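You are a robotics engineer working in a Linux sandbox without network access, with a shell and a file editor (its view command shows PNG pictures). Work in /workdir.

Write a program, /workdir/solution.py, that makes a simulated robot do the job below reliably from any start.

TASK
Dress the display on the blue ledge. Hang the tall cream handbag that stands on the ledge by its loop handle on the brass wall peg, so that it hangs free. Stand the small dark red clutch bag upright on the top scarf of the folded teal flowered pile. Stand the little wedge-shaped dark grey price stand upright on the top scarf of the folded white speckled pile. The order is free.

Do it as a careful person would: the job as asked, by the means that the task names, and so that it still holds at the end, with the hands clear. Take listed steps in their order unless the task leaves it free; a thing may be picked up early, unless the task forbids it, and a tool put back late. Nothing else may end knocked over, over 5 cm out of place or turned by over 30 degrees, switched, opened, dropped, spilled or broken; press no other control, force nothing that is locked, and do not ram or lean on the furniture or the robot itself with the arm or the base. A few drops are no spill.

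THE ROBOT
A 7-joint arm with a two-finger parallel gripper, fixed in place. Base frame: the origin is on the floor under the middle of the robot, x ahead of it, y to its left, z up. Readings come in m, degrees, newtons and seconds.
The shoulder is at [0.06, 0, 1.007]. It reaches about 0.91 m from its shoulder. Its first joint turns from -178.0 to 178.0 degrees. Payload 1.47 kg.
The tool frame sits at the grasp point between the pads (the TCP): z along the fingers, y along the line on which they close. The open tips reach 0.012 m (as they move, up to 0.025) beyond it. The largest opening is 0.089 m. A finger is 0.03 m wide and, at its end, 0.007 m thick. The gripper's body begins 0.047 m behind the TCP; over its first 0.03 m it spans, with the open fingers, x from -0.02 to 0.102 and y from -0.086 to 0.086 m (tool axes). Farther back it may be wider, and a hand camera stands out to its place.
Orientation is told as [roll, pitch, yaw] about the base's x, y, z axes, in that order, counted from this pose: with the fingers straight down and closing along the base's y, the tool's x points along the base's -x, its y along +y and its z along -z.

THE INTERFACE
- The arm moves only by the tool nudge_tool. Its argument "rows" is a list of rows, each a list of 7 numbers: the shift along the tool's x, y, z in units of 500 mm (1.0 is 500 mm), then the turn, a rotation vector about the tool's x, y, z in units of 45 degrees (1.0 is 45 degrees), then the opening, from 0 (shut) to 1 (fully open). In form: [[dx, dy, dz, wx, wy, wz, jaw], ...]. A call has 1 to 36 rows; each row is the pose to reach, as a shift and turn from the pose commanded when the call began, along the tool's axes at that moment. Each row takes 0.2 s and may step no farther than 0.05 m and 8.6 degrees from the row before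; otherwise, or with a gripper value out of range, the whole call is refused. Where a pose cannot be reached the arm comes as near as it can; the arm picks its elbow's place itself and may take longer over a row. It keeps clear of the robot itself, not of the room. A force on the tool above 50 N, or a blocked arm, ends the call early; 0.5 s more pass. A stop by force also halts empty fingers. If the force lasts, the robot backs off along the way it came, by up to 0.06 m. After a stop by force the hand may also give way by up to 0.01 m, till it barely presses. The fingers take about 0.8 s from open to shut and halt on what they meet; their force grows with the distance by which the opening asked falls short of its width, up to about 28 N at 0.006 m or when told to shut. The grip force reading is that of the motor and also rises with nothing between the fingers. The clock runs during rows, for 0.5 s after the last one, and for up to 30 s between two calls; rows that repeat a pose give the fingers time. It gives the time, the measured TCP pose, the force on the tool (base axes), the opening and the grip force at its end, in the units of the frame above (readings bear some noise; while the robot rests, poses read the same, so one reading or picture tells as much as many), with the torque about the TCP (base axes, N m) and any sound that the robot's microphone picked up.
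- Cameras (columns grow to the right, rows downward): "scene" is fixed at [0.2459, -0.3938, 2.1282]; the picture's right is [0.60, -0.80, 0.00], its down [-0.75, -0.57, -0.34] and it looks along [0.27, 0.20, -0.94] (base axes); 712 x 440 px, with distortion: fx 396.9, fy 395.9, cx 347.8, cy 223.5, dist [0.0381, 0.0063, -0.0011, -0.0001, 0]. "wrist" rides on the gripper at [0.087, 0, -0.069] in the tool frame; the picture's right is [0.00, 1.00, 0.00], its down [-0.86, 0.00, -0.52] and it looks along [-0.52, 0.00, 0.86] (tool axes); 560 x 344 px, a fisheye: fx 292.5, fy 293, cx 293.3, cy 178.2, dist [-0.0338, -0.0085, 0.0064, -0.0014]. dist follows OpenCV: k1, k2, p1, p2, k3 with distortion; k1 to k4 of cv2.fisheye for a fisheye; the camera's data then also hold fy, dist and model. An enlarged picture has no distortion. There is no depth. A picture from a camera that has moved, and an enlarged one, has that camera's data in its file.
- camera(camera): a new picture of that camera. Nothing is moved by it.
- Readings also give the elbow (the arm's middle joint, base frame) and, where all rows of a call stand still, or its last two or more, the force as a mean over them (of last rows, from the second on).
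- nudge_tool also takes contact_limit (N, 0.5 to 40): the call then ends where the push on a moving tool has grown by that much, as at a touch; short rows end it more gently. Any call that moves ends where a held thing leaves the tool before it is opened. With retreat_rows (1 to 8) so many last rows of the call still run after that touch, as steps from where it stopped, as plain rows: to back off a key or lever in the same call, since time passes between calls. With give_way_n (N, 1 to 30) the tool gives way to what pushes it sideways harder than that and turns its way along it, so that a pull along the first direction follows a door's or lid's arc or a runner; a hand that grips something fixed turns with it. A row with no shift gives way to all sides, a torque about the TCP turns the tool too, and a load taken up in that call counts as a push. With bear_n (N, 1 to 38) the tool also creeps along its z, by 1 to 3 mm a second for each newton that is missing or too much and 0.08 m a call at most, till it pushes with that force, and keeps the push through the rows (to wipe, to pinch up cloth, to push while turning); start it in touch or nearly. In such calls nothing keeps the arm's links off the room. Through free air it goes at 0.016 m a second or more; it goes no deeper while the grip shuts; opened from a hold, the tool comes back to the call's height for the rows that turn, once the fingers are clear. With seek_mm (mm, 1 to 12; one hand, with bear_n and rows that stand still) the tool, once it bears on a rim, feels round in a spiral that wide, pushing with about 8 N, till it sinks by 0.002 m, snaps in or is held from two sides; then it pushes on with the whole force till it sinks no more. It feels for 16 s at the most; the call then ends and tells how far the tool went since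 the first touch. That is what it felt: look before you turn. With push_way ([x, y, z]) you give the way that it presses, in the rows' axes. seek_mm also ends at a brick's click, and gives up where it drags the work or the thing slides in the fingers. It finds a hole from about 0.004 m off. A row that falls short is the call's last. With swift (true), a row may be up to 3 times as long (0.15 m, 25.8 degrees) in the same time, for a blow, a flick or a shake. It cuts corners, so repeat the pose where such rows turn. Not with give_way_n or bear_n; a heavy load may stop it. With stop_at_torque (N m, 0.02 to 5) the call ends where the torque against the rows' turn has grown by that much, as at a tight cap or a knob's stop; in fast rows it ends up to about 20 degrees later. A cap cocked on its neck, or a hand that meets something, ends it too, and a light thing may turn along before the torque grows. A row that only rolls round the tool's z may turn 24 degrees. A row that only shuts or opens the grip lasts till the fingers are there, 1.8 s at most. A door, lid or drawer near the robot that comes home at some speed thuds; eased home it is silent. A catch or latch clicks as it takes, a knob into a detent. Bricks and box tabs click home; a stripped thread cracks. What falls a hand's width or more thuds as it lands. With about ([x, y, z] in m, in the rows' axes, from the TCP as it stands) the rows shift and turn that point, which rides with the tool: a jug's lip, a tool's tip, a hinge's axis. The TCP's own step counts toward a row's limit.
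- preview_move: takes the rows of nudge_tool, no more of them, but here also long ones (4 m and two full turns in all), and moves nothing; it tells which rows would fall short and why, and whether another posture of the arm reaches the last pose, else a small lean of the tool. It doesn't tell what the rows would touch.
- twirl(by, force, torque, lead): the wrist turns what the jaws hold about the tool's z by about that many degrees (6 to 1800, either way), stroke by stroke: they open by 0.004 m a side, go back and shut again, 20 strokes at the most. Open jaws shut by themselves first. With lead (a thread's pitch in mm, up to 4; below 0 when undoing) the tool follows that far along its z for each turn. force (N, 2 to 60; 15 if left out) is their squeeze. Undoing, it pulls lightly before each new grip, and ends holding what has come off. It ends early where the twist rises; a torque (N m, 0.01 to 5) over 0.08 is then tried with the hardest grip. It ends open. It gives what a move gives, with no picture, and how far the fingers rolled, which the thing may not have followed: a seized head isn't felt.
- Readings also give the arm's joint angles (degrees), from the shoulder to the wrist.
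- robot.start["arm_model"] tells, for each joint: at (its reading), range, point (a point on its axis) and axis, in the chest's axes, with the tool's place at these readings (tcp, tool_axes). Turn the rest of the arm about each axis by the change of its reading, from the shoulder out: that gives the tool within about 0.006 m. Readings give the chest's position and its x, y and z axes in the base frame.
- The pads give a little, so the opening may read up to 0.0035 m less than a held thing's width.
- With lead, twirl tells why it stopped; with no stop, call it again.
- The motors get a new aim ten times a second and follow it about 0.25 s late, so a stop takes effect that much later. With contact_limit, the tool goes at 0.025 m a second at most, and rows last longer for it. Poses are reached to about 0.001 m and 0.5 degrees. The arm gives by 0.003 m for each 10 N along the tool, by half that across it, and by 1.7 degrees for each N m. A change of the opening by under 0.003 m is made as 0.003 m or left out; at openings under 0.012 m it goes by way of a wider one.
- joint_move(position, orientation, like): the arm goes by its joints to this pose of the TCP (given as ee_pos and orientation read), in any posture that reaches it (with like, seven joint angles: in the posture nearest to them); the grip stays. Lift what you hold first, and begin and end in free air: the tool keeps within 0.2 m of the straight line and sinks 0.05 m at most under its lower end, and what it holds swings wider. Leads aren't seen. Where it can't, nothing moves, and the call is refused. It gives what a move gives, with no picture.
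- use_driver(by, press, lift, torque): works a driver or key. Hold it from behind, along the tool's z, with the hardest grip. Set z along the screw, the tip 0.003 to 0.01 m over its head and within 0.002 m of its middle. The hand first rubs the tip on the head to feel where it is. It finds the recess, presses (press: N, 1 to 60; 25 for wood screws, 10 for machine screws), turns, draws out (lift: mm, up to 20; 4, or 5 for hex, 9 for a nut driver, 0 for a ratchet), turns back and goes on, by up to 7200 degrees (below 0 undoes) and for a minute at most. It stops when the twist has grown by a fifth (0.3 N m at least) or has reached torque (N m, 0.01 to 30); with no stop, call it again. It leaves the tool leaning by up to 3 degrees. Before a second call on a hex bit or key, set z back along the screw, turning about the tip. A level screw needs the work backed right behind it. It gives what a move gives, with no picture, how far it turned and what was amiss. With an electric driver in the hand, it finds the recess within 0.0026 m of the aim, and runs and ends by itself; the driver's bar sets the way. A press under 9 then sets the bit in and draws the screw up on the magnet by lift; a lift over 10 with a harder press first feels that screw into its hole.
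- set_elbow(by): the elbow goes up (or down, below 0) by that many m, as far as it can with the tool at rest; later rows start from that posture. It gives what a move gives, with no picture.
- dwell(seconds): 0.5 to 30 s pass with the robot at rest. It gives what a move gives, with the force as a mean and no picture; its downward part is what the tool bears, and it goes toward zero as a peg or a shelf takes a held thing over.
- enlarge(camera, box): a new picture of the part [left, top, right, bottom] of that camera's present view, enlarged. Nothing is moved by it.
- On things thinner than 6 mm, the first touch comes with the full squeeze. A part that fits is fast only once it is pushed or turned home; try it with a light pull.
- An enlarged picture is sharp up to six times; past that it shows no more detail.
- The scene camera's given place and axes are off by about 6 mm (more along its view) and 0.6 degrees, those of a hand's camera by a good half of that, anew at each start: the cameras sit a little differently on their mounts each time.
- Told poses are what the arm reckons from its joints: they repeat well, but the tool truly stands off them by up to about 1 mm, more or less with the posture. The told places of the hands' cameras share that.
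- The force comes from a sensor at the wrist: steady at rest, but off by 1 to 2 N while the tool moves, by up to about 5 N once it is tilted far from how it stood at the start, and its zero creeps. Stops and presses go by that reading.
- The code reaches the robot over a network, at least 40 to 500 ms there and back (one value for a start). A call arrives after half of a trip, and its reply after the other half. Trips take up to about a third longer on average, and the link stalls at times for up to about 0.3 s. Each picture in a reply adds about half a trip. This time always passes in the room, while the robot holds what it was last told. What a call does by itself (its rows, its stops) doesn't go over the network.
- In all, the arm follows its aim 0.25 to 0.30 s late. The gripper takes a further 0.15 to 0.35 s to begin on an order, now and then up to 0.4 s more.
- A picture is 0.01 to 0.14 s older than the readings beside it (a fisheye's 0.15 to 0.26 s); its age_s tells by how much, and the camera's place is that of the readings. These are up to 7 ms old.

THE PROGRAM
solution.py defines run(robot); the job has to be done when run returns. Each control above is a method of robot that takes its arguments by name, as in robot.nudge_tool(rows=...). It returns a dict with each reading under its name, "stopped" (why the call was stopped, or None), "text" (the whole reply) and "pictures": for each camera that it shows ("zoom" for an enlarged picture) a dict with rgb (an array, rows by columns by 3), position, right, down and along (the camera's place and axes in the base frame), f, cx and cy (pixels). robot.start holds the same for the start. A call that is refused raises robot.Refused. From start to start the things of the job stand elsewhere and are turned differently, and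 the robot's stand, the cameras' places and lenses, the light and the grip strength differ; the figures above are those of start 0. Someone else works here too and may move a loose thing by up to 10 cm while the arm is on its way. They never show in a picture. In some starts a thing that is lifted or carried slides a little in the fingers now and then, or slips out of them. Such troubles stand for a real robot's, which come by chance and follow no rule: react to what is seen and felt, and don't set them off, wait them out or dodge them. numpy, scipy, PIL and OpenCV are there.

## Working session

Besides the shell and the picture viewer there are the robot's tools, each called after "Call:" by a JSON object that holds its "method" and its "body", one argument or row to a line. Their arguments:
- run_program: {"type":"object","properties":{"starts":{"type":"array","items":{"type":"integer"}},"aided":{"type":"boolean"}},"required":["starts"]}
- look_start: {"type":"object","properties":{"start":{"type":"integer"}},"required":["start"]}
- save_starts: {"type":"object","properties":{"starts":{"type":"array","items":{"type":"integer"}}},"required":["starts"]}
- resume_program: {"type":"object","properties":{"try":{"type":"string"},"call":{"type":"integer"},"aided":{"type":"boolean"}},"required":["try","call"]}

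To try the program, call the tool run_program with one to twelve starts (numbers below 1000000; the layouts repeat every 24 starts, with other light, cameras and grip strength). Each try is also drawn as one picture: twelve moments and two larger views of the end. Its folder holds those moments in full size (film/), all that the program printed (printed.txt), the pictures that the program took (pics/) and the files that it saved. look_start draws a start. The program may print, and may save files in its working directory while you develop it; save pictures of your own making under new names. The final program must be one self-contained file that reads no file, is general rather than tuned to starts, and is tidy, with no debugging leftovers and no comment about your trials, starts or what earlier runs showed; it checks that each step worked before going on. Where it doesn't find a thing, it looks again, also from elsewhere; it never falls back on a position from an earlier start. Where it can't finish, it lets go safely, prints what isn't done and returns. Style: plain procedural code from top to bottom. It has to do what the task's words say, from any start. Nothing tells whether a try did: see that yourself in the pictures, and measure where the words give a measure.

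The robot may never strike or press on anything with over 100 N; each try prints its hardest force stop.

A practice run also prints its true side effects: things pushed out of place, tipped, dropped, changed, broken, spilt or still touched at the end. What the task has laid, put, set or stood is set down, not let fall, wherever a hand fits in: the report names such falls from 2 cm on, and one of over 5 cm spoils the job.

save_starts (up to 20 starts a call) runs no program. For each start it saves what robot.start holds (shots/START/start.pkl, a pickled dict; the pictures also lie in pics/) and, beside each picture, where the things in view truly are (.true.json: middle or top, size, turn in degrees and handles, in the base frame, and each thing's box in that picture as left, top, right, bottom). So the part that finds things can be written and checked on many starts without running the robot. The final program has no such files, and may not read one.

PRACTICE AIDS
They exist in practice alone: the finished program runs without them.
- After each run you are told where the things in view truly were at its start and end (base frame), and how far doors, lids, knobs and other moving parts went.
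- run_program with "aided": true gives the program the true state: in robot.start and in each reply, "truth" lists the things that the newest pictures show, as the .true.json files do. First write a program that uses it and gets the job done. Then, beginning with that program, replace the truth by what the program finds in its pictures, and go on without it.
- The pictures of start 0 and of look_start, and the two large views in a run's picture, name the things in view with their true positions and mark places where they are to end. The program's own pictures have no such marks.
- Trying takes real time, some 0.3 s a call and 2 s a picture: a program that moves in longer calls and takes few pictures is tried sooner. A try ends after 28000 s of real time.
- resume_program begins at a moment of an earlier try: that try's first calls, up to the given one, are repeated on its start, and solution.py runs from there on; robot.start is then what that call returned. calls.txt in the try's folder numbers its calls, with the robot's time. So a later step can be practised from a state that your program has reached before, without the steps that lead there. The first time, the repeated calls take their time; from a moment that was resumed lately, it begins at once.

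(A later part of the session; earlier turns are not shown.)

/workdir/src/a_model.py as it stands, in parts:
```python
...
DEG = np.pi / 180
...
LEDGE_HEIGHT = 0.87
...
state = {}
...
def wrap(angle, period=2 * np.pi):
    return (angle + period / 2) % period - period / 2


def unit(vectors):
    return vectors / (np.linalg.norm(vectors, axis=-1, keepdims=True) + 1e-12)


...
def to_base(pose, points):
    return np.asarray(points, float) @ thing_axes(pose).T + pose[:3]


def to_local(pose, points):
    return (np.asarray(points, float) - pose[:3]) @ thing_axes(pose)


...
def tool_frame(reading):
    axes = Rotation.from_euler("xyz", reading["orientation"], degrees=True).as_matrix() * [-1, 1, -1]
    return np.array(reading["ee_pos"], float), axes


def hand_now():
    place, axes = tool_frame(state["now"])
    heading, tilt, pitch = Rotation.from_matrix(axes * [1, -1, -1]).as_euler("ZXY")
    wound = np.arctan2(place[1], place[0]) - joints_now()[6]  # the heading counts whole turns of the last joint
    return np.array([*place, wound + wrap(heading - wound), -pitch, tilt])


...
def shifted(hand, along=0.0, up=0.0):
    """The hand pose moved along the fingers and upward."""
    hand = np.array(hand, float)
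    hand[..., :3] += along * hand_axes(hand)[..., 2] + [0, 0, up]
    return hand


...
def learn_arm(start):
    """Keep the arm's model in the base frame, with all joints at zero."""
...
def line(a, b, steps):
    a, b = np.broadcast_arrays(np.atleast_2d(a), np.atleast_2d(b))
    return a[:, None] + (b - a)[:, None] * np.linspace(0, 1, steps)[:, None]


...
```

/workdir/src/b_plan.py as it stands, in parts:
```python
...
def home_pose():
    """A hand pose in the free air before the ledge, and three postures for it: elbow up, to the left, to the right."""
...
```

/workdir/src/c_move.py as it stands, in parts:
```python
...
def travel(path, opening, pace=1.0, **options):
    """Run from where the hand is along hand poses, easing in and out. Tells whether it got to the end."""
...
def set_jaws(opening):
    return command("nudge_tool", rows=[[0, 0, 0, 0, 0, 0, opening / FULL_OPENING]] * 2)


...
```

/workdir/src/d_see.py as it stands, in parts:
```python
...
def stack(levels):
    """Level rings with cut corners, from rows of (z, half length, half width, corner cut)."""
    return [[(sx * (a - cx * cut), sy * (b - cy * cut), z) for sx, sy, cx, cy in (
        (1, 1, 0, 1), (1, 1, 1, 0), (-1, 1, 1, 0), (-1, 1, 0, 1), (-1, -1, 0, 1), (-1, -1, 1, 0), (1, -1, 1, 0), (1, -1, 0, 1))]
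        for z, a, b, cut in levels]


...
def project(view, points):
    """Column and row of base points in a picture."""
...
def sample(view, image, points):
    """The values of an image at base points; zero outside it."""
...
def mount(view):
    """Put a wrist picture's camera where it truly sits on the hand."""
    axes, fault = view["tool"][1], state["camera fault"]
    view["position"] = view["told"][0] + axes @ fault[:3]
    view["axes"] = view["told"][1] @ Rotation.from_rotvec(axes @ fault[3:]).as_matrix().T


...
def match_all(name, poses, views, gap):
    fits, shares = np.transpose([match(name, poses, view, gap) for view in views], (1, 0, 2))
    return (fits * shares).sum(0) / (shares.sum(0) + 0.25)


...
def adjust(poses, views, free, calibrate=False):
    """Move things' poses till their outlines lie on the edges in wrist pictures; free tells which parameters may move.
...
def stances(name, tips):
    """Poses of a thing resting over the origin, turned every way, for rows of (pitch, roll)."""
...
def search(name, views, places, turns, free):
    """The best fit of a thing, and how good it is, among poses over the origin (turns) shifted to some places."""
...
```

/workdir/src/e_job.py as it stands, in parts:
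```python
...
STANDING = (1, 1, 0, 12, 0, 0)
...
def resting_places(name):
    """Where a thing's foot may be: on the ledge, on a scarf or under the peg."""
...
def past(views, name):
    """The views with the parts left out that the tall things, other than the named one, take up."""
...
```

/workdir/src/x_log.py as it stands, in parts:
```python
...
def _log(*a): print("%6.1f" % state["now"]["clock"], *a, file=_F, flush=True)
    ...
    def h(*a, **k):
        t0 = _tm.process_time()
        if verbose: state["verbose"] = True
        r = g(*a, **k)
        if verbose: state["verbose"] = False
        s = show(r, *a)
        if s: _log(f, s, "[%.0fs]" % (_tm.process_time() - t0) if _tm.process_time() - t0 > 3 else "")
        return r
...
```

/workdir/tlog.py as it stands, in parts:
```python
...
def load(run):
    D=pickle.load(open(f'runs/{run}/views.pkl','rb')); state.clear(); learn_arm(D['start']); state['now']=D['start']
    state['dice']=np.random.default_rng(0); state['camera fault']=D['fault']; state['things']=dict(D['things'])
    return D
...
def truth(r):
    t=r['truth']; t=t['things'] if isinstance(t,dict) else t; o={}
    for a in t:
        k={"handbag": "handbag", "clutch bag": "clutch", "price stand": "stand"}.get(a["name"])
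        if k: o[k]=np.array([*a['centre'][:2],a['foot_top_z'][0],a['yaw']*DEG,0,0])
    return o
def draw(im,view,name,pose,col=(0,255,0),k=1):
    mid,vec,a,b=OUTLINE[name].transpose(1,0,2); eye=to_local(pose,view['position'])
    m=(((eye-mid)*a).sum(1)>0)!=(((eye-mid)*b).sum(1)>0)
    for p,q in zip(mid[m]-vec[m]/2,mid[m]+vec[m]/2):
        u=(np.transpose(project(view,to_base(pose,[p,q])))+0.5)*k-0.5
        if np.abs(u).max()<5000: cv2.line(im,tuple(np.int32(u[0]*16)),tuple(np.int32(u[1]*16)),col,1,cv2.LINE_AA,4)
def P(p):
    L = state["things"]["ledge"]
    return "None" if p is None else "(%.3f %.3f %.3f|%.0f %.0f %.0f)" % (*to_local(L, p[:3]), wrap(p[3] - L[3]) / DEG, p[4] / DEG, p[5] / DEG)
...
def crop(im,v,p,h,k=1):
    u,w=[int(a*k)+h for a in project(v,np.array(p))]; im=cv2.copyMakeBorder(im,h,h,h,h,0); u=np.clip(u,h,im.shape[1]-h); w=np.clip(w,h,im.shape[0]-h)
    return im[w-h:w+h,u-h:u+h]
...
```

View /workdir/v/a.png

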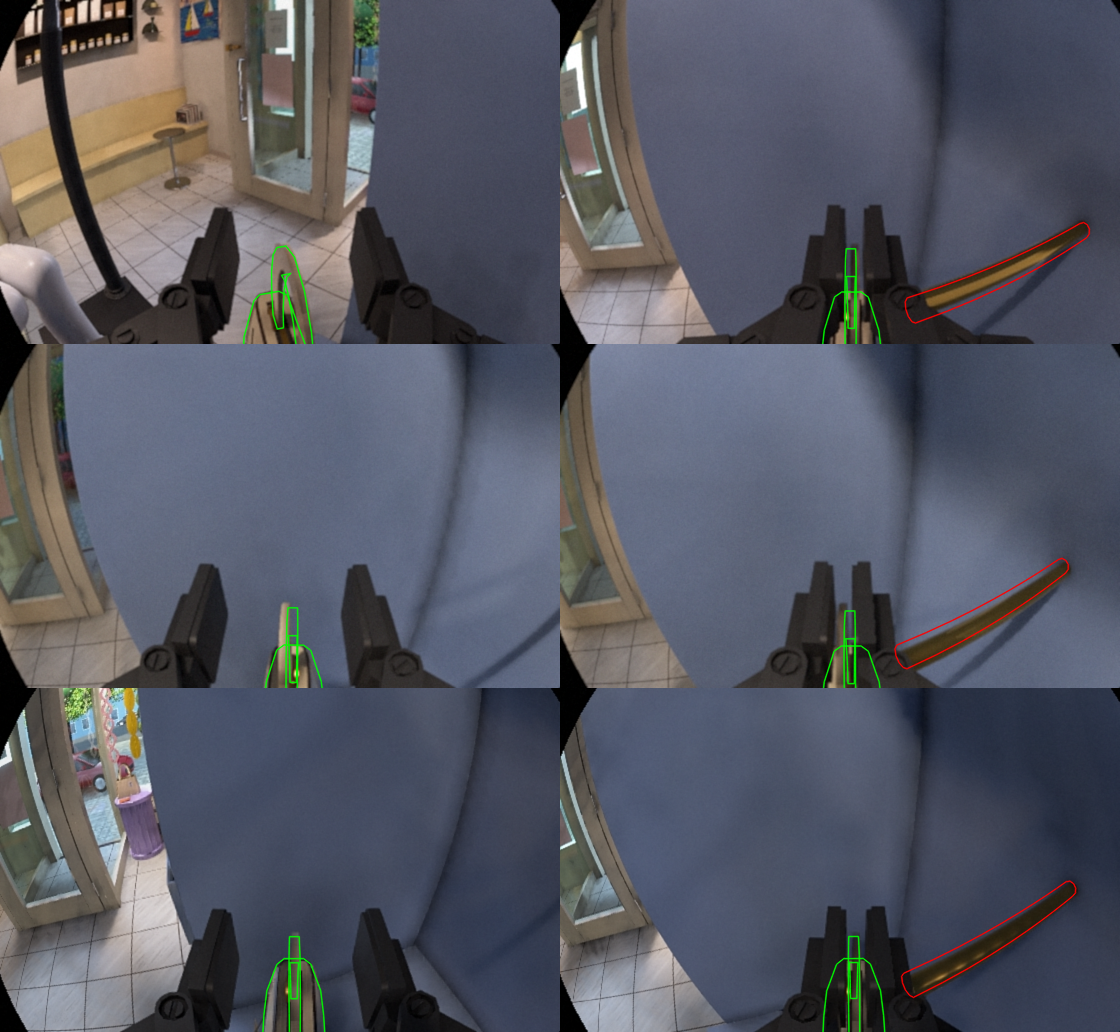

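```bash
cd /workdir && cat > exp.py <<'EOF'
"""usage: exp.py RUN FILE : solution.py = sources + state of RUN + experiment FILE"""
import sys,pickle,numpy as np
run,f=sys.argv[1:3]
D=pickle.load(open(f'runs/{run}/views.pkl','rb')); s=D['start']
src=''.join(open('src/'+n).read() for n in ('a_model.py','b_plan.py','c_move.py','d_see.py','e_job.py','x_log.py'))
src+='''
_START=%r
_THINGS=%r
_FAULT=%r
def begin(robot):
    state.clear()
    state.update({"robot": robot, "now": robot.start, "dice": np.random.default_rng(0), "camera fault": np.array(_FAULT), "doubted": {}, "start views": []})
    learn_arm(_START); state["things"]={k:np.array(v) for k,v in _THINGS.items()}; state["home"]=home_pose()
def true(name):
    t=state["now"]["truth"]; t=t["things"] if isinstance(t,dict) else t
    return ([a for a in t if a["name"]=={"clutch":"clutch bag","stand":"price stand"}.get(name,name)]+[None])[0]
def true_pose(name):
    a=true(name); return np.array([*a["centre"][:2],a["foot_top_z"][0],a["yaw"]*DEG,0,0])
'''%({k:(s[k].tolist() if hasattr(s[k],'tolist') else s[k]) for k in ('arm_model','chest position','chest axes')},{k:v.tolist() for k,v in D['things'].items()},D['fault'].tolist())
src+=open(f).read()+'''
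def run(robot):
    begin(robot)
    try: experiment()
    finally: _pk.dump({"start": _START, "views": _V, "things": state["things"], "fault": state["camera fault"]}, open("views.pkl", "wb"))
'''
open('solution.py','w').write(src)
EOF
mkdir -p ex; cat > ex/clutch1.py <<'EOF'
def experiment():
    def rel():
        a=true("clutch"); h=hand_now(); return "%3.0f/%2d"%((h[2]-a["centre"][2])*1000,a["tilt"])
    for z,lean,ahead,ov in [(0.071,7,0.002,0),(0.071,0,0,0),(0.071,0,0,0),(0.08,0,0,0),(0.088,0,0,0),(0.096,0,0,0),(0.104,0,0,0),(0.062,0,0,0),(0.08,7,0.002,0),(0.088,7,0.002,0),(0.096,7,0.002,0),(0.08,21,0.006,0),(0.096,21,0.006,0),(0.096,36,0,0),(0.071,0,0.01,0),(0.088,0,0.01,0)]:
        p=true_pose("clutch")
        if true("clutch")["tilt"]>5: print("tipped"); return
        hd=wrap(p[3],np.pi)
        g=np.array([p[0]+ahead*np.cos(hd),p[1]+ahead*np.sin(hd),LEDGE_HEIGHT+z,hd,lean*DEG,0])
        travel([np.r_[g[:2],LEDGE_HEIGHT+0.14,g[3:]]],0.082,0.6); ok=travel([g],0.082,contact_limit=5)
        r=set_jaws(0); s="z %.3f lean %2d ahead %.3f ok %d stop %-8s op %.4f %s"%(z,lean,ahead,ok,(r["stopped"] or "")[20:28],r["opening"],rel())
        if r["stopped"]: set_jaws(0)
        travel([shifted(g,up=0.025)],0,0.3); s+=" | lifted %.4f %s"%(state["now"]["opening"],rel())
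        for d in (0.04,-0.04,0.04,0): travel([shifted(g,up=0.025)+[d,0,0,0,0,0]],0,1)
        s+=" | shaken %.4f %s"%(state["now"]["opening"],rel())
        travel([shifted(g,up=-0.01)],0,0.3,contact_limit=3.5); set_jaws(0.082); travel([np.r_[hand_now()[:2],LEDGE_HEIGHT+0.14,g[3:]]],0.082,0.6)
        _log("EXP",s)
EOF
python3 exp.py 016_start85 ex/clutch1.py; grep -n -B3 -A1 " 116\.[0-9] s" runs/016_start85/calls.txt
```

```text
40-40 108.6 s joint_move
41-41 111.7 s nudge_tool
42-42 111.8 s camera
43:43 116.2 s nudge_tool
44:44 116.4 s camera
45-45 118.2 s nudge_tool
```

Call:
{"method": "resume_program", "body": {
  "try": "runs/016_start85",
  "call": 42,
  "aided": true
}}

```text
start 85: the program ran to its end; ended at 411 s after 181 calls; force stops 10, the hardest at 72 N; side effects: none; picture: runs/017_start85/film.png
truly, at the start (base frame, m): handbag middle [0.526, 0.114, 1.048], turned -111.0 degrees; brass scarf peg top [0.76, 0.05, 1.28], turned 0.0 degrees; price stand middle [0.728, -0.161, 0.886], turned 6.0 degrees; folded scarf middle [0.53, -0.605, 0.885], turned -2.0 degrees; clutch bag middle [0.54, -0.09, 0.92], turned 0.0 degrees; folded scarf middle [0.511, -0.46, 0.905], turned 4.0 degrees
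truly, at the end (base frame, m): handbag middle [0.522, 0.116, 1.048], turned -115.0 degrees; brass scarf peg top [0.76, 0.05, 1.28], turned 0.0 degrees; price stand middle [0.53, -0.613, 0.906], turned 36.0 degrees; folded scarf middle [0.53, -0.605, 0.885], turned -2.0 degrees; clutch bag middle [0.556, -0.043, 0.92], turned -19.0 degrees; folded scarf middle [0.511, -0.46, 0.905], turned 4.0 degrees; silk scarf middle [0.54, -0.238, 0.873], its own corners [[0.597, -0.316, 0.87], [0.6, -0.315, 0.87], [0.596, -0.31, 0.871], [0.593, -0.31, 0.871]], 30% lying open; silk scarf middle [0.598, -0.389, 1.039], its own corners [[0.545, -0.408, 0.956], [0.645, -0.406, 0.954], [0.651, -0.37, 0.958], [0.551, -0.372, 0.957]], 14% lying open; scarf stand middle [0.632, -0.39, 0.998], turned 0.0 degrees; folded scarf middle [0.518, -0.46, 0.895], turned -3.0 degrees; folded scarf middle [0.514, -0.46, 0.885], turned -2.0 degrees; folded scarf middle [0.512, -0.46, 0.875], turned -3.0 degrees
```

```bash
cd /workdir && grep EXP $(ls -d runs/*_start85 | tail -1)/log.txt | cut -c12-
```

```text
z 0.071 lean  7 ahead 0.002 ok 1 stop e force  op 0.0428  22/ 1 | lifted 0.0415  21/ 1 | shaken 0.0415  21/ 1
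z 0.071 lean  0 ahead 0.000 ok 1 stop          op 0.0409  19/ 2 | lifted 0.0412  19/ 2 | shaken 0.0412  19/ 2
z 0.071 lean  0 ahead 0.000 ok 1 stop e force  op 0.0440  19/ 1 | lifted 0.0418  18/ 1 | shaken 0.0418  19/ 1
z 0.080 lean  0 ahead 0.000 ok 1 stop e force  op 0.0400  25/ 3 | lifted 0.0403  23/ 2 | shaken 0.0403  24/ 3
z 0.088 lean  0 ahead 0.000 ok 1 stop          op 0.0381  34/ 3 | lifted 0.0381  35/ 2 | shaken 0.0381  34/ 2
z 0.096 lean  0 ahead 0.000 ok 1 stop          op 0.0369  48/ 2 | lifted 0.0347  48/ 2 | shaken 0.0347  48/ 2
z 0.104 lean  0 ahead 0.000 ok 1 stop          op 0.0341  54/ 3 | lifted 0.0341  55/ 2 | shaken 0.0341  55/ 2
z 0.062 lean  0 ahead 0.000 ok 1 stop          op 0.0428   9/ 1 | lifted 0.0428   9/ 1 | shaken 0.0428   9/ 1
z 0.080 lean  7 ahead 0.002 ok 1 stop e held t op 0.0415  27/ 2 | lifted 0.0397  26/ 3 | shaken 0.0397  27/ 4
z 0.088 lean  7 ahead 0.002 ok 1 stop          op 0.0384  35/ 2 | lifted 0.0384  34/ 2 | shaken 0.0384  34/ 2
z 0.096 lean  7 ahead 0.002 ok 1 stop          op 0.0369  49/ 2 | lifted 0.0353  50/ 2 | shaken 0.0353  50/ 2
z 0.080 lean 21 ahead 0.006 ok 1 stop e held t op 0.0375  31/ 1 | lifted 0.0360  31/ 1 | shaken 0.0360  32/ 0
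z 0.096 lean 21 ahead 0.006 ok 1 stop          op 0.0285  47/ 0 | lifted 0.0285  48/ 0 | shaken 0.0285  47/ 0
z 0.096 lean 36 ahead 0.000 ok 1 stop          op 0.0288  47/ 0 | lifted 0.0288  46/ 1 | shaken 0.0288  47/ 1
z 0.071 lean  0 ahead 0.010 ok 1 stop          op 0.0381  23/ 0 | lifted 0.0381  23/ 0 | shaken 0.0381  23/ 0
z 0.088 lean  0 ahead 0.010 ok 1 stop          op 0.0304  39/ 0 | lifted 0.0304  39/ 1 | shaken 0.0304  39/ 0
```

```bash
cd /workdir && grep -E "passed its|EXP|left the" runs/017_start85/log.txt | cut -c1-100 | sed 's/ok 1.*//' 
```

```text
 118.3     nudge (0.119 -0.128 0.073|0 7 1) F [0.7, 0.0, -1.6] op 0.0428 stopped in row 2: the force
 131.2 EXP z 0.071 lean  7 ahead 0.002 
 151.2 EXP z 0.071 lean  0 ahead 0.000 
 157.5     nudge (0.117 -0.124 0.070|-1 -0 0) F [0.0, -0.5, -1.9] op 0.044 stopped in row 2: the for
 170.0 EXP z 0.071 lean  0 ahead 0.000 
 176.9     nudge (0.114 -0.120 0.078|-1 -0 -0) F [0.2, -0.5, -1.4] op 0.04 stopped in row 2: the for
 177.7     nudge (0.114 -0.120 0.076|-1 -0 -0) F [0.0, 0.1, -2.0] op 0.0403 stopped in row 1: the fo
 190.1 EXP z 0.080 lean  0 ahead 0.000 
 204.3     nudge (0.115 -0.115 0.086|-1 -0 0) F [-0.2, 0.0, -1.7] op 0.0381 stopped in row 5: the fo
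 207.7 EXP z 0.088 lean  0 ahead 0.000 
 222.1     nudge (0.118 -0.111 0.090|-3 0 0) F [0.2, 0.0, -1.3] op 0.0372 stopped in row 4: the forc
 225.3 EXP z 0.096 lean  0 ahead 0.000 
 241.8 EXP z 0.104 lean  0 ahead 0.000 
 258.1     nudge (0.123 -0.095 0.057|-7 0 -0) F [2.4, -1.2, 1.3] op 0.0428 stopped in row 4: the for
 261.7 EXP z 0.062 lean  0 ahead 0.000 
 268.3     nudge (0.127 -0.092 0.079|-8 7 0) F [0.3, -0.2, -1.2] op 0.0415 stopped in row 2: the hel
 278.7     nudge (0.126 -0.091 0.070|-8 7 0) F [0.5, -0.3, -2.0] op 0.0412 stopped in row 5: the for
 282.0 EXP z 0.080 lean  7 ahead 0.002 
 296.8     nudge (0.127 -0.088 0.082|-9 7 0) F [0.1, 0.0, -1.7] op 0.0391 stopped in row 4: the forc
 299.9 EXP z 0.088 lean  7 ahead 0.002 
 314.8     nudge (0.129 -0.084 0.093|-12 7 -0) F [0.6, 0.5, -1.5] op 0.0369 stopped in row 4: the fo
 317.7 EXP z 0.096 lean  7 ahead 0.002 
 324.6     nudge (0.137 -0.081 0.081|-14 21 -0) F [0.5, 0.2, 1.1] op 0.0375 stopped in row 2: the he
 337.9 EXP z 0.080 lean 21 ahead 0.006 
 355.1 EXP z 0.096 lean 21 ahead 0.006 
 373.3 EXP z 0.096 lean 36 ahead 0.000 
 393.7 EXP z 0.071 lean  0 ahead 0.010 
 410.9 EXP z 0.088 lean  0 ahead 0.010 
```

```bash
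cd /workdir && cat > ex/clutch1.py <<'EOF'
def experiment():
    def rel():
        a=true("clutch"); h=hand_now(); return "%3.0f/%2d"%((h[2]-a["centre"][2])*1000,a["tilt"])
    p0=true_pose("clutch"); rng=np.random.default_rng(1)
    for z,lean in [(0.096,0),(0.096,7),(0.096,14),(0.096,21),(0.096,28),(0.104,14),(0.088,14)]*3:
        p=true_pose("clutch"); ahead=0.015*min(1,lean/20)*np.cos(lean*DEG)-0.023*np.sin(lean*DEG)+rng.uniform(-0.004,0.004)
        if true("clutch")["tilt"]>5: print("tipped"); return
        hd=wrap(p[3],np.pi)+rng.uniform(-3,3)*DEG
        g=np.array([p[0]+ahead*np.cos(hd),p[1]+ahead*np.sin(hd)+rng.uniform(-0.003,0.003),LEDGE_HEIGHT+z,hd,lean*DEG,0])
        travel([np.r_[g[:2],LEDGE_HEIGHT+0.14,g[3:]]],0.082,0.6); ok=travel([g],0.082,contact_limit=5)
        r=set_jaws(0); s="z %.3f lean %2d ahead %6.3f stop %-8s op %.4f %s"%(z,lean,ahead,(r["stopped"] or "")[20:28],r["opening"],rel())
        if r["stopped"]: print(r["stopped"]); set_jaws(0)
        travel([shifted(g,up=0.025)],0,0.3); s+=" | lifted %.4f %s"%(state["now"]["opening"],rel())
        g[:2]=p0[:2]; g[3]=0
        for d in (0.03,-0.03,0): travel([shifted(g,up=0.025)+[d,0,0,0,0,0]],0,1)
        s+=" | shaken %.4f %s"%(state["now"]["opening"],rel())
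        travel([shifted(g,up=-0.01)],0,0.3,contact_limit=3.5); s+=" down "+("SPIKE" if "passed" in (state["now"]["stopped"] or "") else "")
        if "SPIKE" in s: print(state["now"]["stopped"][:150])
        set_jaws(0.082); travel([np.r_[hand_now()[:2],LEDGE_HEIGHT+0.14,g[3:]]],0.082,0.6)
        _log("EXP",s)
EOF
python3 exp.py 016_start85 ex/clutch1.py
```

```text
(no output)
```

Call:
{"method": "resume_program", "body": {
  "try": "runs/016_start85",
  "call": 42,
  "aided": true
}}

```text
start 85: the program ran to its end; ended at 467 s after 213 calls; force stops 8, the hardest at 50 N; side effects: none; picture: runs/018_start85/film.png
truly, at the start (base frame, m): handbag middle [0.526, 0.114, 1.048], turned -111.0 degrees; brass scarf peg top [0.76, 0.05, 1.28], turned 0.0 degrees; price stand middle [0.728, -0.161, 0.886], turned 6.0 degrees; folded scarf middle [0.53, -0.605, 0.885], turned -2.0 degrees; clutch bag middle [0.54, -0.09, 0.92], turned 0.0 degrees; folded scarf middle [0.511, -0.46, 0.905], turned 4.0 degrees
truly, at the end (base frame, m): handbag middle [0.526, 0.114, 1.048], turned -111.0 degrees; brass scarf peg top [0.76, 0.05, 1.28], turned 0.0 degrees; price stand middle [0.53, -0.613, 0.906], turned 36.0 degrees; folded scarf middle [0.53, -0.605, 0.885], turned -2.0 degrees; clutch bag middle [0.538, -0.092, 0.92], turned -3.0 degrees; folded scarf middle [0.511, -0.46, 0.905], turned 4.0 degrees; silk scarf middle [0.54, -0.238, 0.873], its own corners [[0.597, -0.316, 0.87], [0.6, -0.315, 0.87], [0.596, -0.31, 0.871], [0.593, -0.31, 0.871]], 30% lying open; silk scarf middle [0.598, -0.389, 1.039], its own corners [[0.545, -0.408, 0.956], [0.645, -0.406, 0.954], [0.651, -0.37, 0.958], [0.551, -0.372, 0.957]],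 14% lying open; scarf stand middle [0.632, -0.39, 0.998], turned 0.0 degrees; folded scarf middle [0.518, -0.46, 0.895], turned -3.0 degrees; folded scarf middle [0.514, -0.46, 0.885], turned -2.0 degrees; folded scarf middle [0.512, -0.46, 0.875], turned -3.0 degrees
stopped in row 2: the force on the tool passed its limit at 50 N (the readings are from after the stop); the commanded pose is now the measured one
stopped in row 5: the force on the tool passed its limit at 50 N (the readings are from after the stop); the commanded pose is now the measured one
stopped in row 4: the force on the tool passed its limit at 50 N (the readings are from after the stop); the commanded pose is now the measured one
stopped in row 4: the force on the tool passed its limit at 50 N (the readings are from after the stop); the commanded pose is now the measured one
stopped in row 5: the force on the tool passed its limit at 50 N (the readings are from after the stop); the commanded pose is now the measured one
stopped in row 2: the held thing left the tool; the commanded pose is now the measured one
stopped in row 2: the force on the tool passed its limit at 50 N (the readings are from after the stop); the commanded pose is now the measured one
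stopped in row 4: the force on the tool passed its limit at 50 N (the readings are from after the stop); the commanded pose is now the measured one
```

```bash
cd /workdir && grep EXP $(ls -d runs/*_start85 | tail -1)/log.txt | cut -c12- | sort
```

```text
z 0.088 lean 14 ahead  0.001 stop          op 0.0381  35/ 7 | lifted 0.0335  37/11 | shaken 0.0335  37/11 down 
z 0.088 lean 14 ahead  0.002 stop          op 0.0387  35/ 2 | lifted 0.0387  35/ 3 | shaken 0.0384  36/ 3 down 
z 0.088 lean 14 ahead  0.003 stop e force  op 0.0384  36/ 3 | lifted 0.0387  36/ 3 | shaken 0.0387  36/ 4 down SPIKE
z 0.096 lean  0 ahead  0.000 stop e force  op 0.0369  42/ 3 | lifted 0.0369  42/ 3 | shaken 0.0369  41/ 3 down SPIKE
z 0.096 lean  0 ahead  0.001 stop          op 0.0363  49/ 3 | lifted 0.0353  47/ 2 | shaken 0.0353  48/ 2 down SPIKE
z 0.096 lean  0 ahead -0.002 stop          op 0.0369  48/ 3 | lifted 0.0344  50/ 2 | shaken 0.0344  50/ 2 down SPIKE
z 0.096 lean  7 ahead  0.002 stop          op 0.0372  48/ 2 | lifted 0.0353  49/ 2 | shaken 0.0353  49/ 2 down SPIKE
z 0.096 lean  7 ahead  0.006 stop          op 0.0267  47/ 0 | lifted 0.0267  47/ 1 | shaken 0.0267  47/ 1 down 
z 0.096 lean  7 ahead  0.006 stop          op 0.0276  46/ 0 | lifted 0.0276  46/ 0 | shaken 0.0276  46/ 0 down 
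z 0.096 lean 14 ahead  0.002 stop e held t op 0.0387  44/ 3 | lifted 0.0357  43/ 5 | shaken 0.0357  43/ 5 down 
z 0.096 lean 14 ahead  0.003 stop          op 0.0267  49/ 0 | lifted 0.0267  49/ 0 | shaken 0.0267  49/ 0 down 
z 0.096 lean 14 ahead  0.007 stop          op 0.0279  47/ 0 | lifted 0.0279  47/ 1 | shaken 0.0279  47/ 0 down 
z 0.096 lean 21 ahead  0.002 stop          op 0.0288  47/ 0 | lifted 0.0285  47/ 0 | shaken 0.0285  47/ 0 down 
z 0.096 lean 21 ahead  0.006 stop          op 0.0285  47/ 0 | lifted 0.0285  47/ 1 | shaken 0.0285  48/ 1 down 
z 0.096 lean 21 ahead  0.008 stop          op 0.0285  47/ 0 | lifted 0.0285  48/ 0 | shaken 0.0285  47/ 0 down 
z 0.096 lean 28 ahead  0.001 stop          op 0.0285  47/ 0 | lifted 0.0285  47/ 0 | shaken 0.0285  47/ 0 down 
z 0.096 lean 28 ahead  0.005 stop          op 0.0288  47/ 0 | lifted 0.0288  47/ 0 | shaken 0.0288  47/ 0 down 
z 0.096 lean 28 ahead -0.000 stop          op 0.0363  42/ 5 | lifted 0.0363  41/ 5 | shaken 0.0363  41/ 6 down 
z 0.104 lean 14 ahead  0.001 stop          op 0.0245  54/ 0 | lifted 0.0239  55/ 1 | shaken 0.0239  55/ 1 down 
z 0.104 lean 14 ahead  0.004 stop          op 0.0239  55/ 0 | lifted 0.0239  55/ 0 | shaken 0.0239  55/ 0 down 
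z 0.104 lean 14 ahead  0.008 stop          op 0.0239  54/ 0 | lifted 0.0239  54/ 1 | shaken 0.0239  54/ 0 down 
```

```bash
cd /workdir && export OMP_NUM_THREADS=1 && cat > t1.py <<'EOF'
from tlog import *
C=[]
for run in ['016_start%d'%k for k in range(79,87)]+['012_start%d'%k for k in range(74,79)]:
    D=load(run)
    for r in D['views']:
        T=truth(r)
        if 'clutch' not in T: continue
        state['camera fault']=D['fault']
        v={**r['pictures']['wrist']}; v['position']=np.array(v['position']); v['axes']=np.array([v['right'],v['down'],v['along']]); v['tool']=tool_frame(r); v['told']=v['position'],v['axes']; mount(v)
        e=to_local(T['clutch'],v['position'])-[0,0,0.05]; d=np.linalg.norm(e); u,w=project(v,T['clutch'][:3]+[0,0,0.05])
        if 60<u<500 and 40<w<300: C.append((e[1]/d**3,run,v,T['clutch'],e))
C.sort(key=lambda c:c[0]); ims=[]
for c in C[:3]+C[-3:]:
    _,run,v,p,e=c; side=np.sign(e[1]); xs,zs=np.meshgrid(np.arange(-0.1,0.1,0.0005),np.arange(0.12,-0.01,-0.0005))
    pts=to_base(p,np.stack([xs,side*(0.033-0.17*zs),zs],-1)); im=sample(v,np.float32(v['rgb']),pts)
    im=cv2.cvtColor(np.uint8(255*(im/im.max())**0.6),cv2.COLOR_RGB2BGR)
    for x in (-0.04,-0.02,0,0.02,0.04): cv2.line(im,(int((x+0.1)/0.0005),0),(int((x+0.1)/0.0005),15),(0,255,0))
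    for z in (0,0.05,0.1): cv2.line(im,(0,int((0.12-z)/0.0005)),(15,int((0.12-z)/0.0005)),(0,255,0))
    ims.append(im); print(run,e)
cv2.imwrite('v/a.png',np.vstack([np.hstack(ims[:3]),np.hstack(ims[3:])]))
EOF
python3 t1.py
```

```text
016_start84 [ 0.051 -0.298  0.436]
012_start78 [ 0.05  -0.31   0.444]
016_start84 [ 0.07  -0.305  0.441]
016_start83 [-0.05   0.308  0.435]
016_start83 [-0.048  0.291  0.435]
016_start85 [-0.04   0.292  0.43 ]
```

View /workdir/v/a.png

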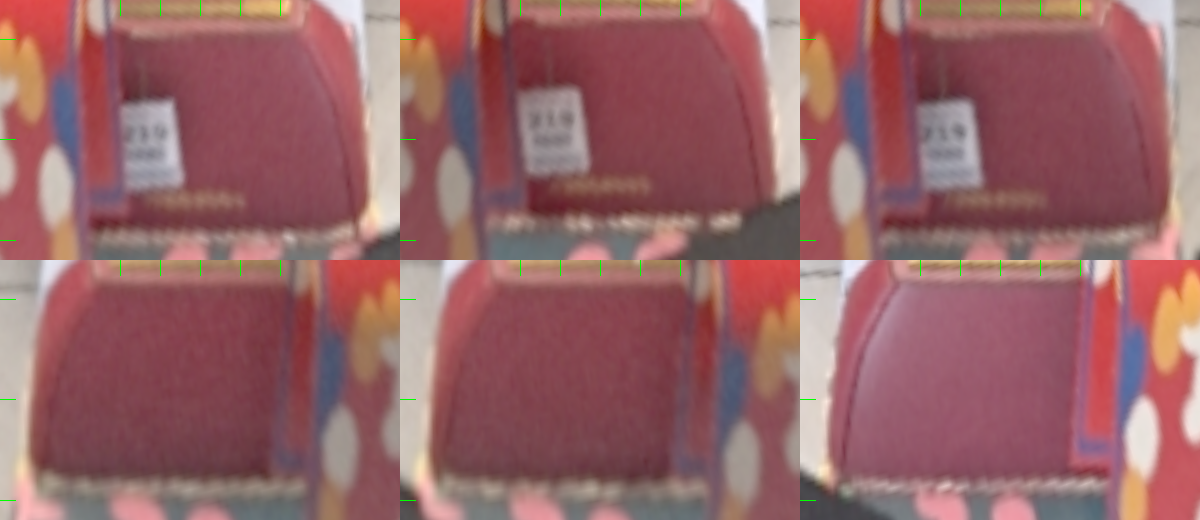

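```bash
cd /workdir && export OMP_NUM_THREADS=1 && cat >> src/d_see.py <<'EOF'


def tag_shown(pose, views):
    """How far pictures speak for the clutch bag's price tag hanging where a pose has it, less what speaks against it."""
    patch = np.stack(np.meshgrid((0.02, 0.027, 0.034), -0.027, (0.038, 0.048, 0.058)), -1).reshape(-1, 3)
    points, total = to_base(pose, [patch, patch * [-1, 1, 1]]), 0
    for view in views:
        facing = unit(to_local(pose, view["position"]) - patch[4]) @ [0, -0.98, 0.2]
        plain, tag = sample(view, view["maps"]["clutch"], points)[..., 0].mean(1)
        total += max(facing - 0.15, 0) * sample(view, view["seen"], points).min() * plain * (0.6 * plain - tag)
    return total
EOF
cat > t1.py <<'EOF'
from tlog import *
for run in ['016_start%d'%k for k in range(79,87)]+['012_start%d'%k for k in range(73,79)]:
    D=load(run); R=[r for r in D['views'] if r['opening']>0.087][:5]; T={}
    for r in R: T.update(truth(r))
    state['things']=D['views'][6]['things']; V=past([view(r) for r in R],'clutch'); p=T['clutch']
    print(run,P(p),'%.2f %.2f'%(tag_shown(p,V),tag_shown(p+[0,0,0,np.pi,0,0],V)))
D=load('016_start80'); V=[view(r) for r in D['views'][-5:]]
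t=D['views'][-1]['truth']; t=t['things'] if isinstance(t,dict) else t; print([a for a in t if a['name']=='handbag'])
places=resting_places('handbag'); ims=[]
for roll in (0,20,35,55,90):
    t0=time.time(); p,s=search('handbag',V,places,stances('handbag',[(0,roll)]),(1,1,0.7,5,0,4) if roll else STANDING); print(roll,P(p),'%.2f %.1fs'%(s,time.time()-t0))
p=adjust({'handbag':p},V,{'handbag':(1,1,1,6,2,6)})['handbag']; print(P(p),P(np.r_[to_base(p,[0,0,0.178]),p[3:]]),match_all('handbag',p[None],V,0.003))
for v in V[1:]:
    im=cv2.cvtColor(v['rgb'],cv2.COLOR_RGB2BGR).copy(); draw(im,v,'handbag',p); ims.append(im)
cv2.imwrite('v/a.png',np.vstack([np.hstack(ims[:2]),np.hstack(ims[2:])]))
EOF
python3 t1.py
```

```text
016_start79 (0.114 -0.132 0.000|0 0 0) -0.01 -0.12
016_start80 (0.115 -0.127 0.000|4 0 0) 0.00 -0.14
016_start81 (0.119 -0.130 0.000|-0 0 0) 0.07 -0.06
016_start82 (0.112 -0.137 0.000|1 0 0) 0.07 -0.10
016_start83 (0.118 -0.129 0.000|-0 0 0) 0.08 -0.09
016_start84 (0.139 -0.110 0.000|-158 0 0) 0.28 -0.05
016_start85 (0.117 -0.127 0.000|0 0 0) -0.02 -0.04
016_start86 (0.118 -0.116 0.000|1 0 0) 0.13 -0.07
012_start73 (0.075 -0.052 0.000|1 0 0) 0.15 -0.01
012_start74 (0.091 -0.146 0.000|-2 0 0) -0.01 -0.12
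012_start75 (0.184 -0.135 0.000|-8 0 0) 0.70 -0.00
012_start76 (0.120 -0.143 0.000|0 0 0) -0.03 -0.13
012_start77 (0.158 -0.079 0.000|-99 0 0) 0.74 0.00
012_start78 (0.081 -0.108 0.000|-170 0 0) 0.18 -0.06
[{'name': 'handbag', 'centre': [0.679, -0.038, 0.906], 'size': [0.192, 0.077, 0.356], 'yaw': 40.0, 'tilt': 91, 'foot_top_z': [0.862, 0.949]}]
0 (0.205 -0.051 0.000|135 0 0) 0.12 1.8s
20 (0.213 -0.049 0.004|-44 0 18) 0.18 2.3s
35 (0.359 -0.050 0.020|-66 0 44) 0.19 2.3s
55 (0.226 0.071 0.011|4 0 58) 0.18 2.3s
90 (0.186 0.052 0.049|41 0 92) 0.69 2.3s
(0.185 0.052 0.050|41 -2 93) (0.301 -0.083 0.042|41 -2 93) [0.709]
```

View /workdir/v/a.png

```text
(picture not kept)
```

```bash
cd /workdir && export OMP_NUM_THREADS=1 && cat > t1.py <<'EOF'
from tlog import *
rows=[]
for run in ['016_start79','016_start85','012_start74','012_start76']:
    D=load(run); R=[r for r in D['views'] if r['opening']>0.087][:5]; T={}
    for r in R: T.update(truth(r))
    state['things']=D['views'][6]['things']; V=past([view(r) for r in R],'clutch'); p=T['clutch']; ims=[]
    for v in V:
        im=cv2.cvtColor(v['rgb'],cv2.COLOR_RGB2BGR); im=cv2.resize(im,None,fx=2,fy=2,interpolation=cv2.INTER_CUBIC)
        patch = np.stack(np.meshgrid((0.02, 0.027, 0.034), -0.027, (0.038, 0.048, 0.058)), -1).reshape(-1, 3)
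        for q in to_base(p,patch*[-1,1,1]): u,w=project(v,q); im[int(2*w+1),int(2*u+1)]=(0,255,0)
        ims.append(crop(im,v,p[:3]+[0,0,0.05],90,2))
    rows.append(np.hstack(ims))
cv2.imwrite('v/a.png',np.vstack(rows))
EOF
python3 t1.py
```

```text
Traceback (most recent call last):
  File "/workdir/t1.py", line 10, in <module>
    for q in to_base(p,patch*[-1,1,1]): u,w=project(v,q); im[int(2*w+1),int(2*u+1)]=(0,255,0)
                                                          ~~^^^^^^^^^^^^^^^^^^^^^^^
IndexError: index 714 is out of bounds for axis 0 with size 688
```

View /workdir/v/a.png

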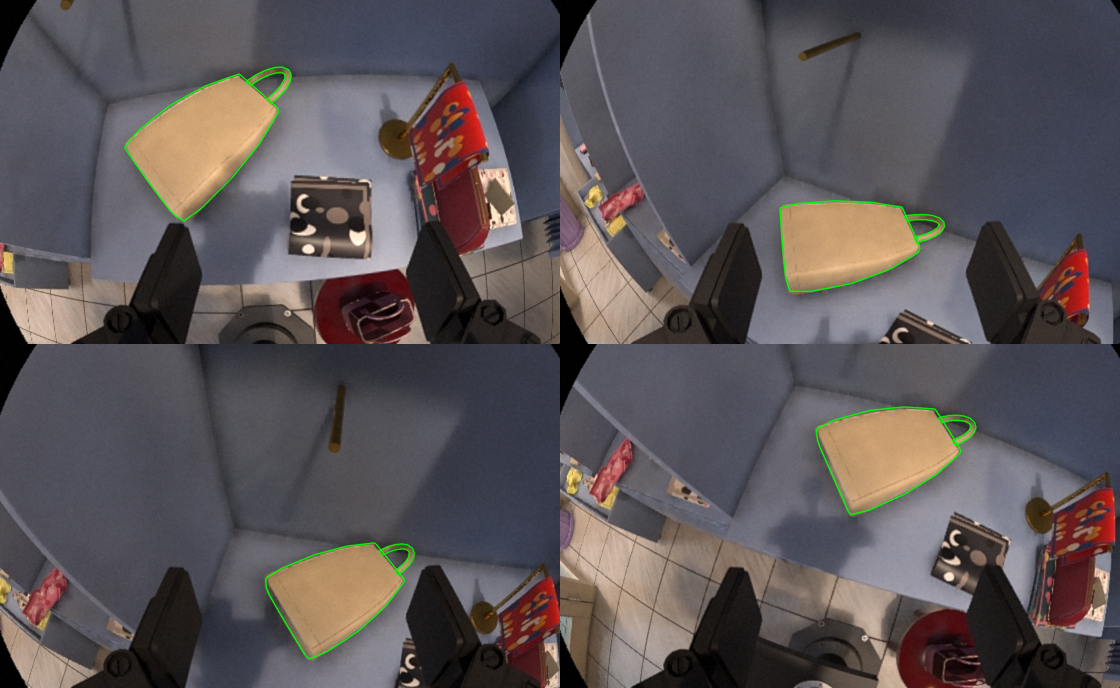

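```bash
cd /workdir && export OMP_NUM_THREADS=1 && sed -i 's/im\[int(2\*w+1),int(2\*u+1)\]=(0,255,0)/cv2.circle(im,(int(2*u+1),int(2*w+1)),0,(0,255,0))/' t1.py && python3 t1.py && echo ok
```

```text
ok
```

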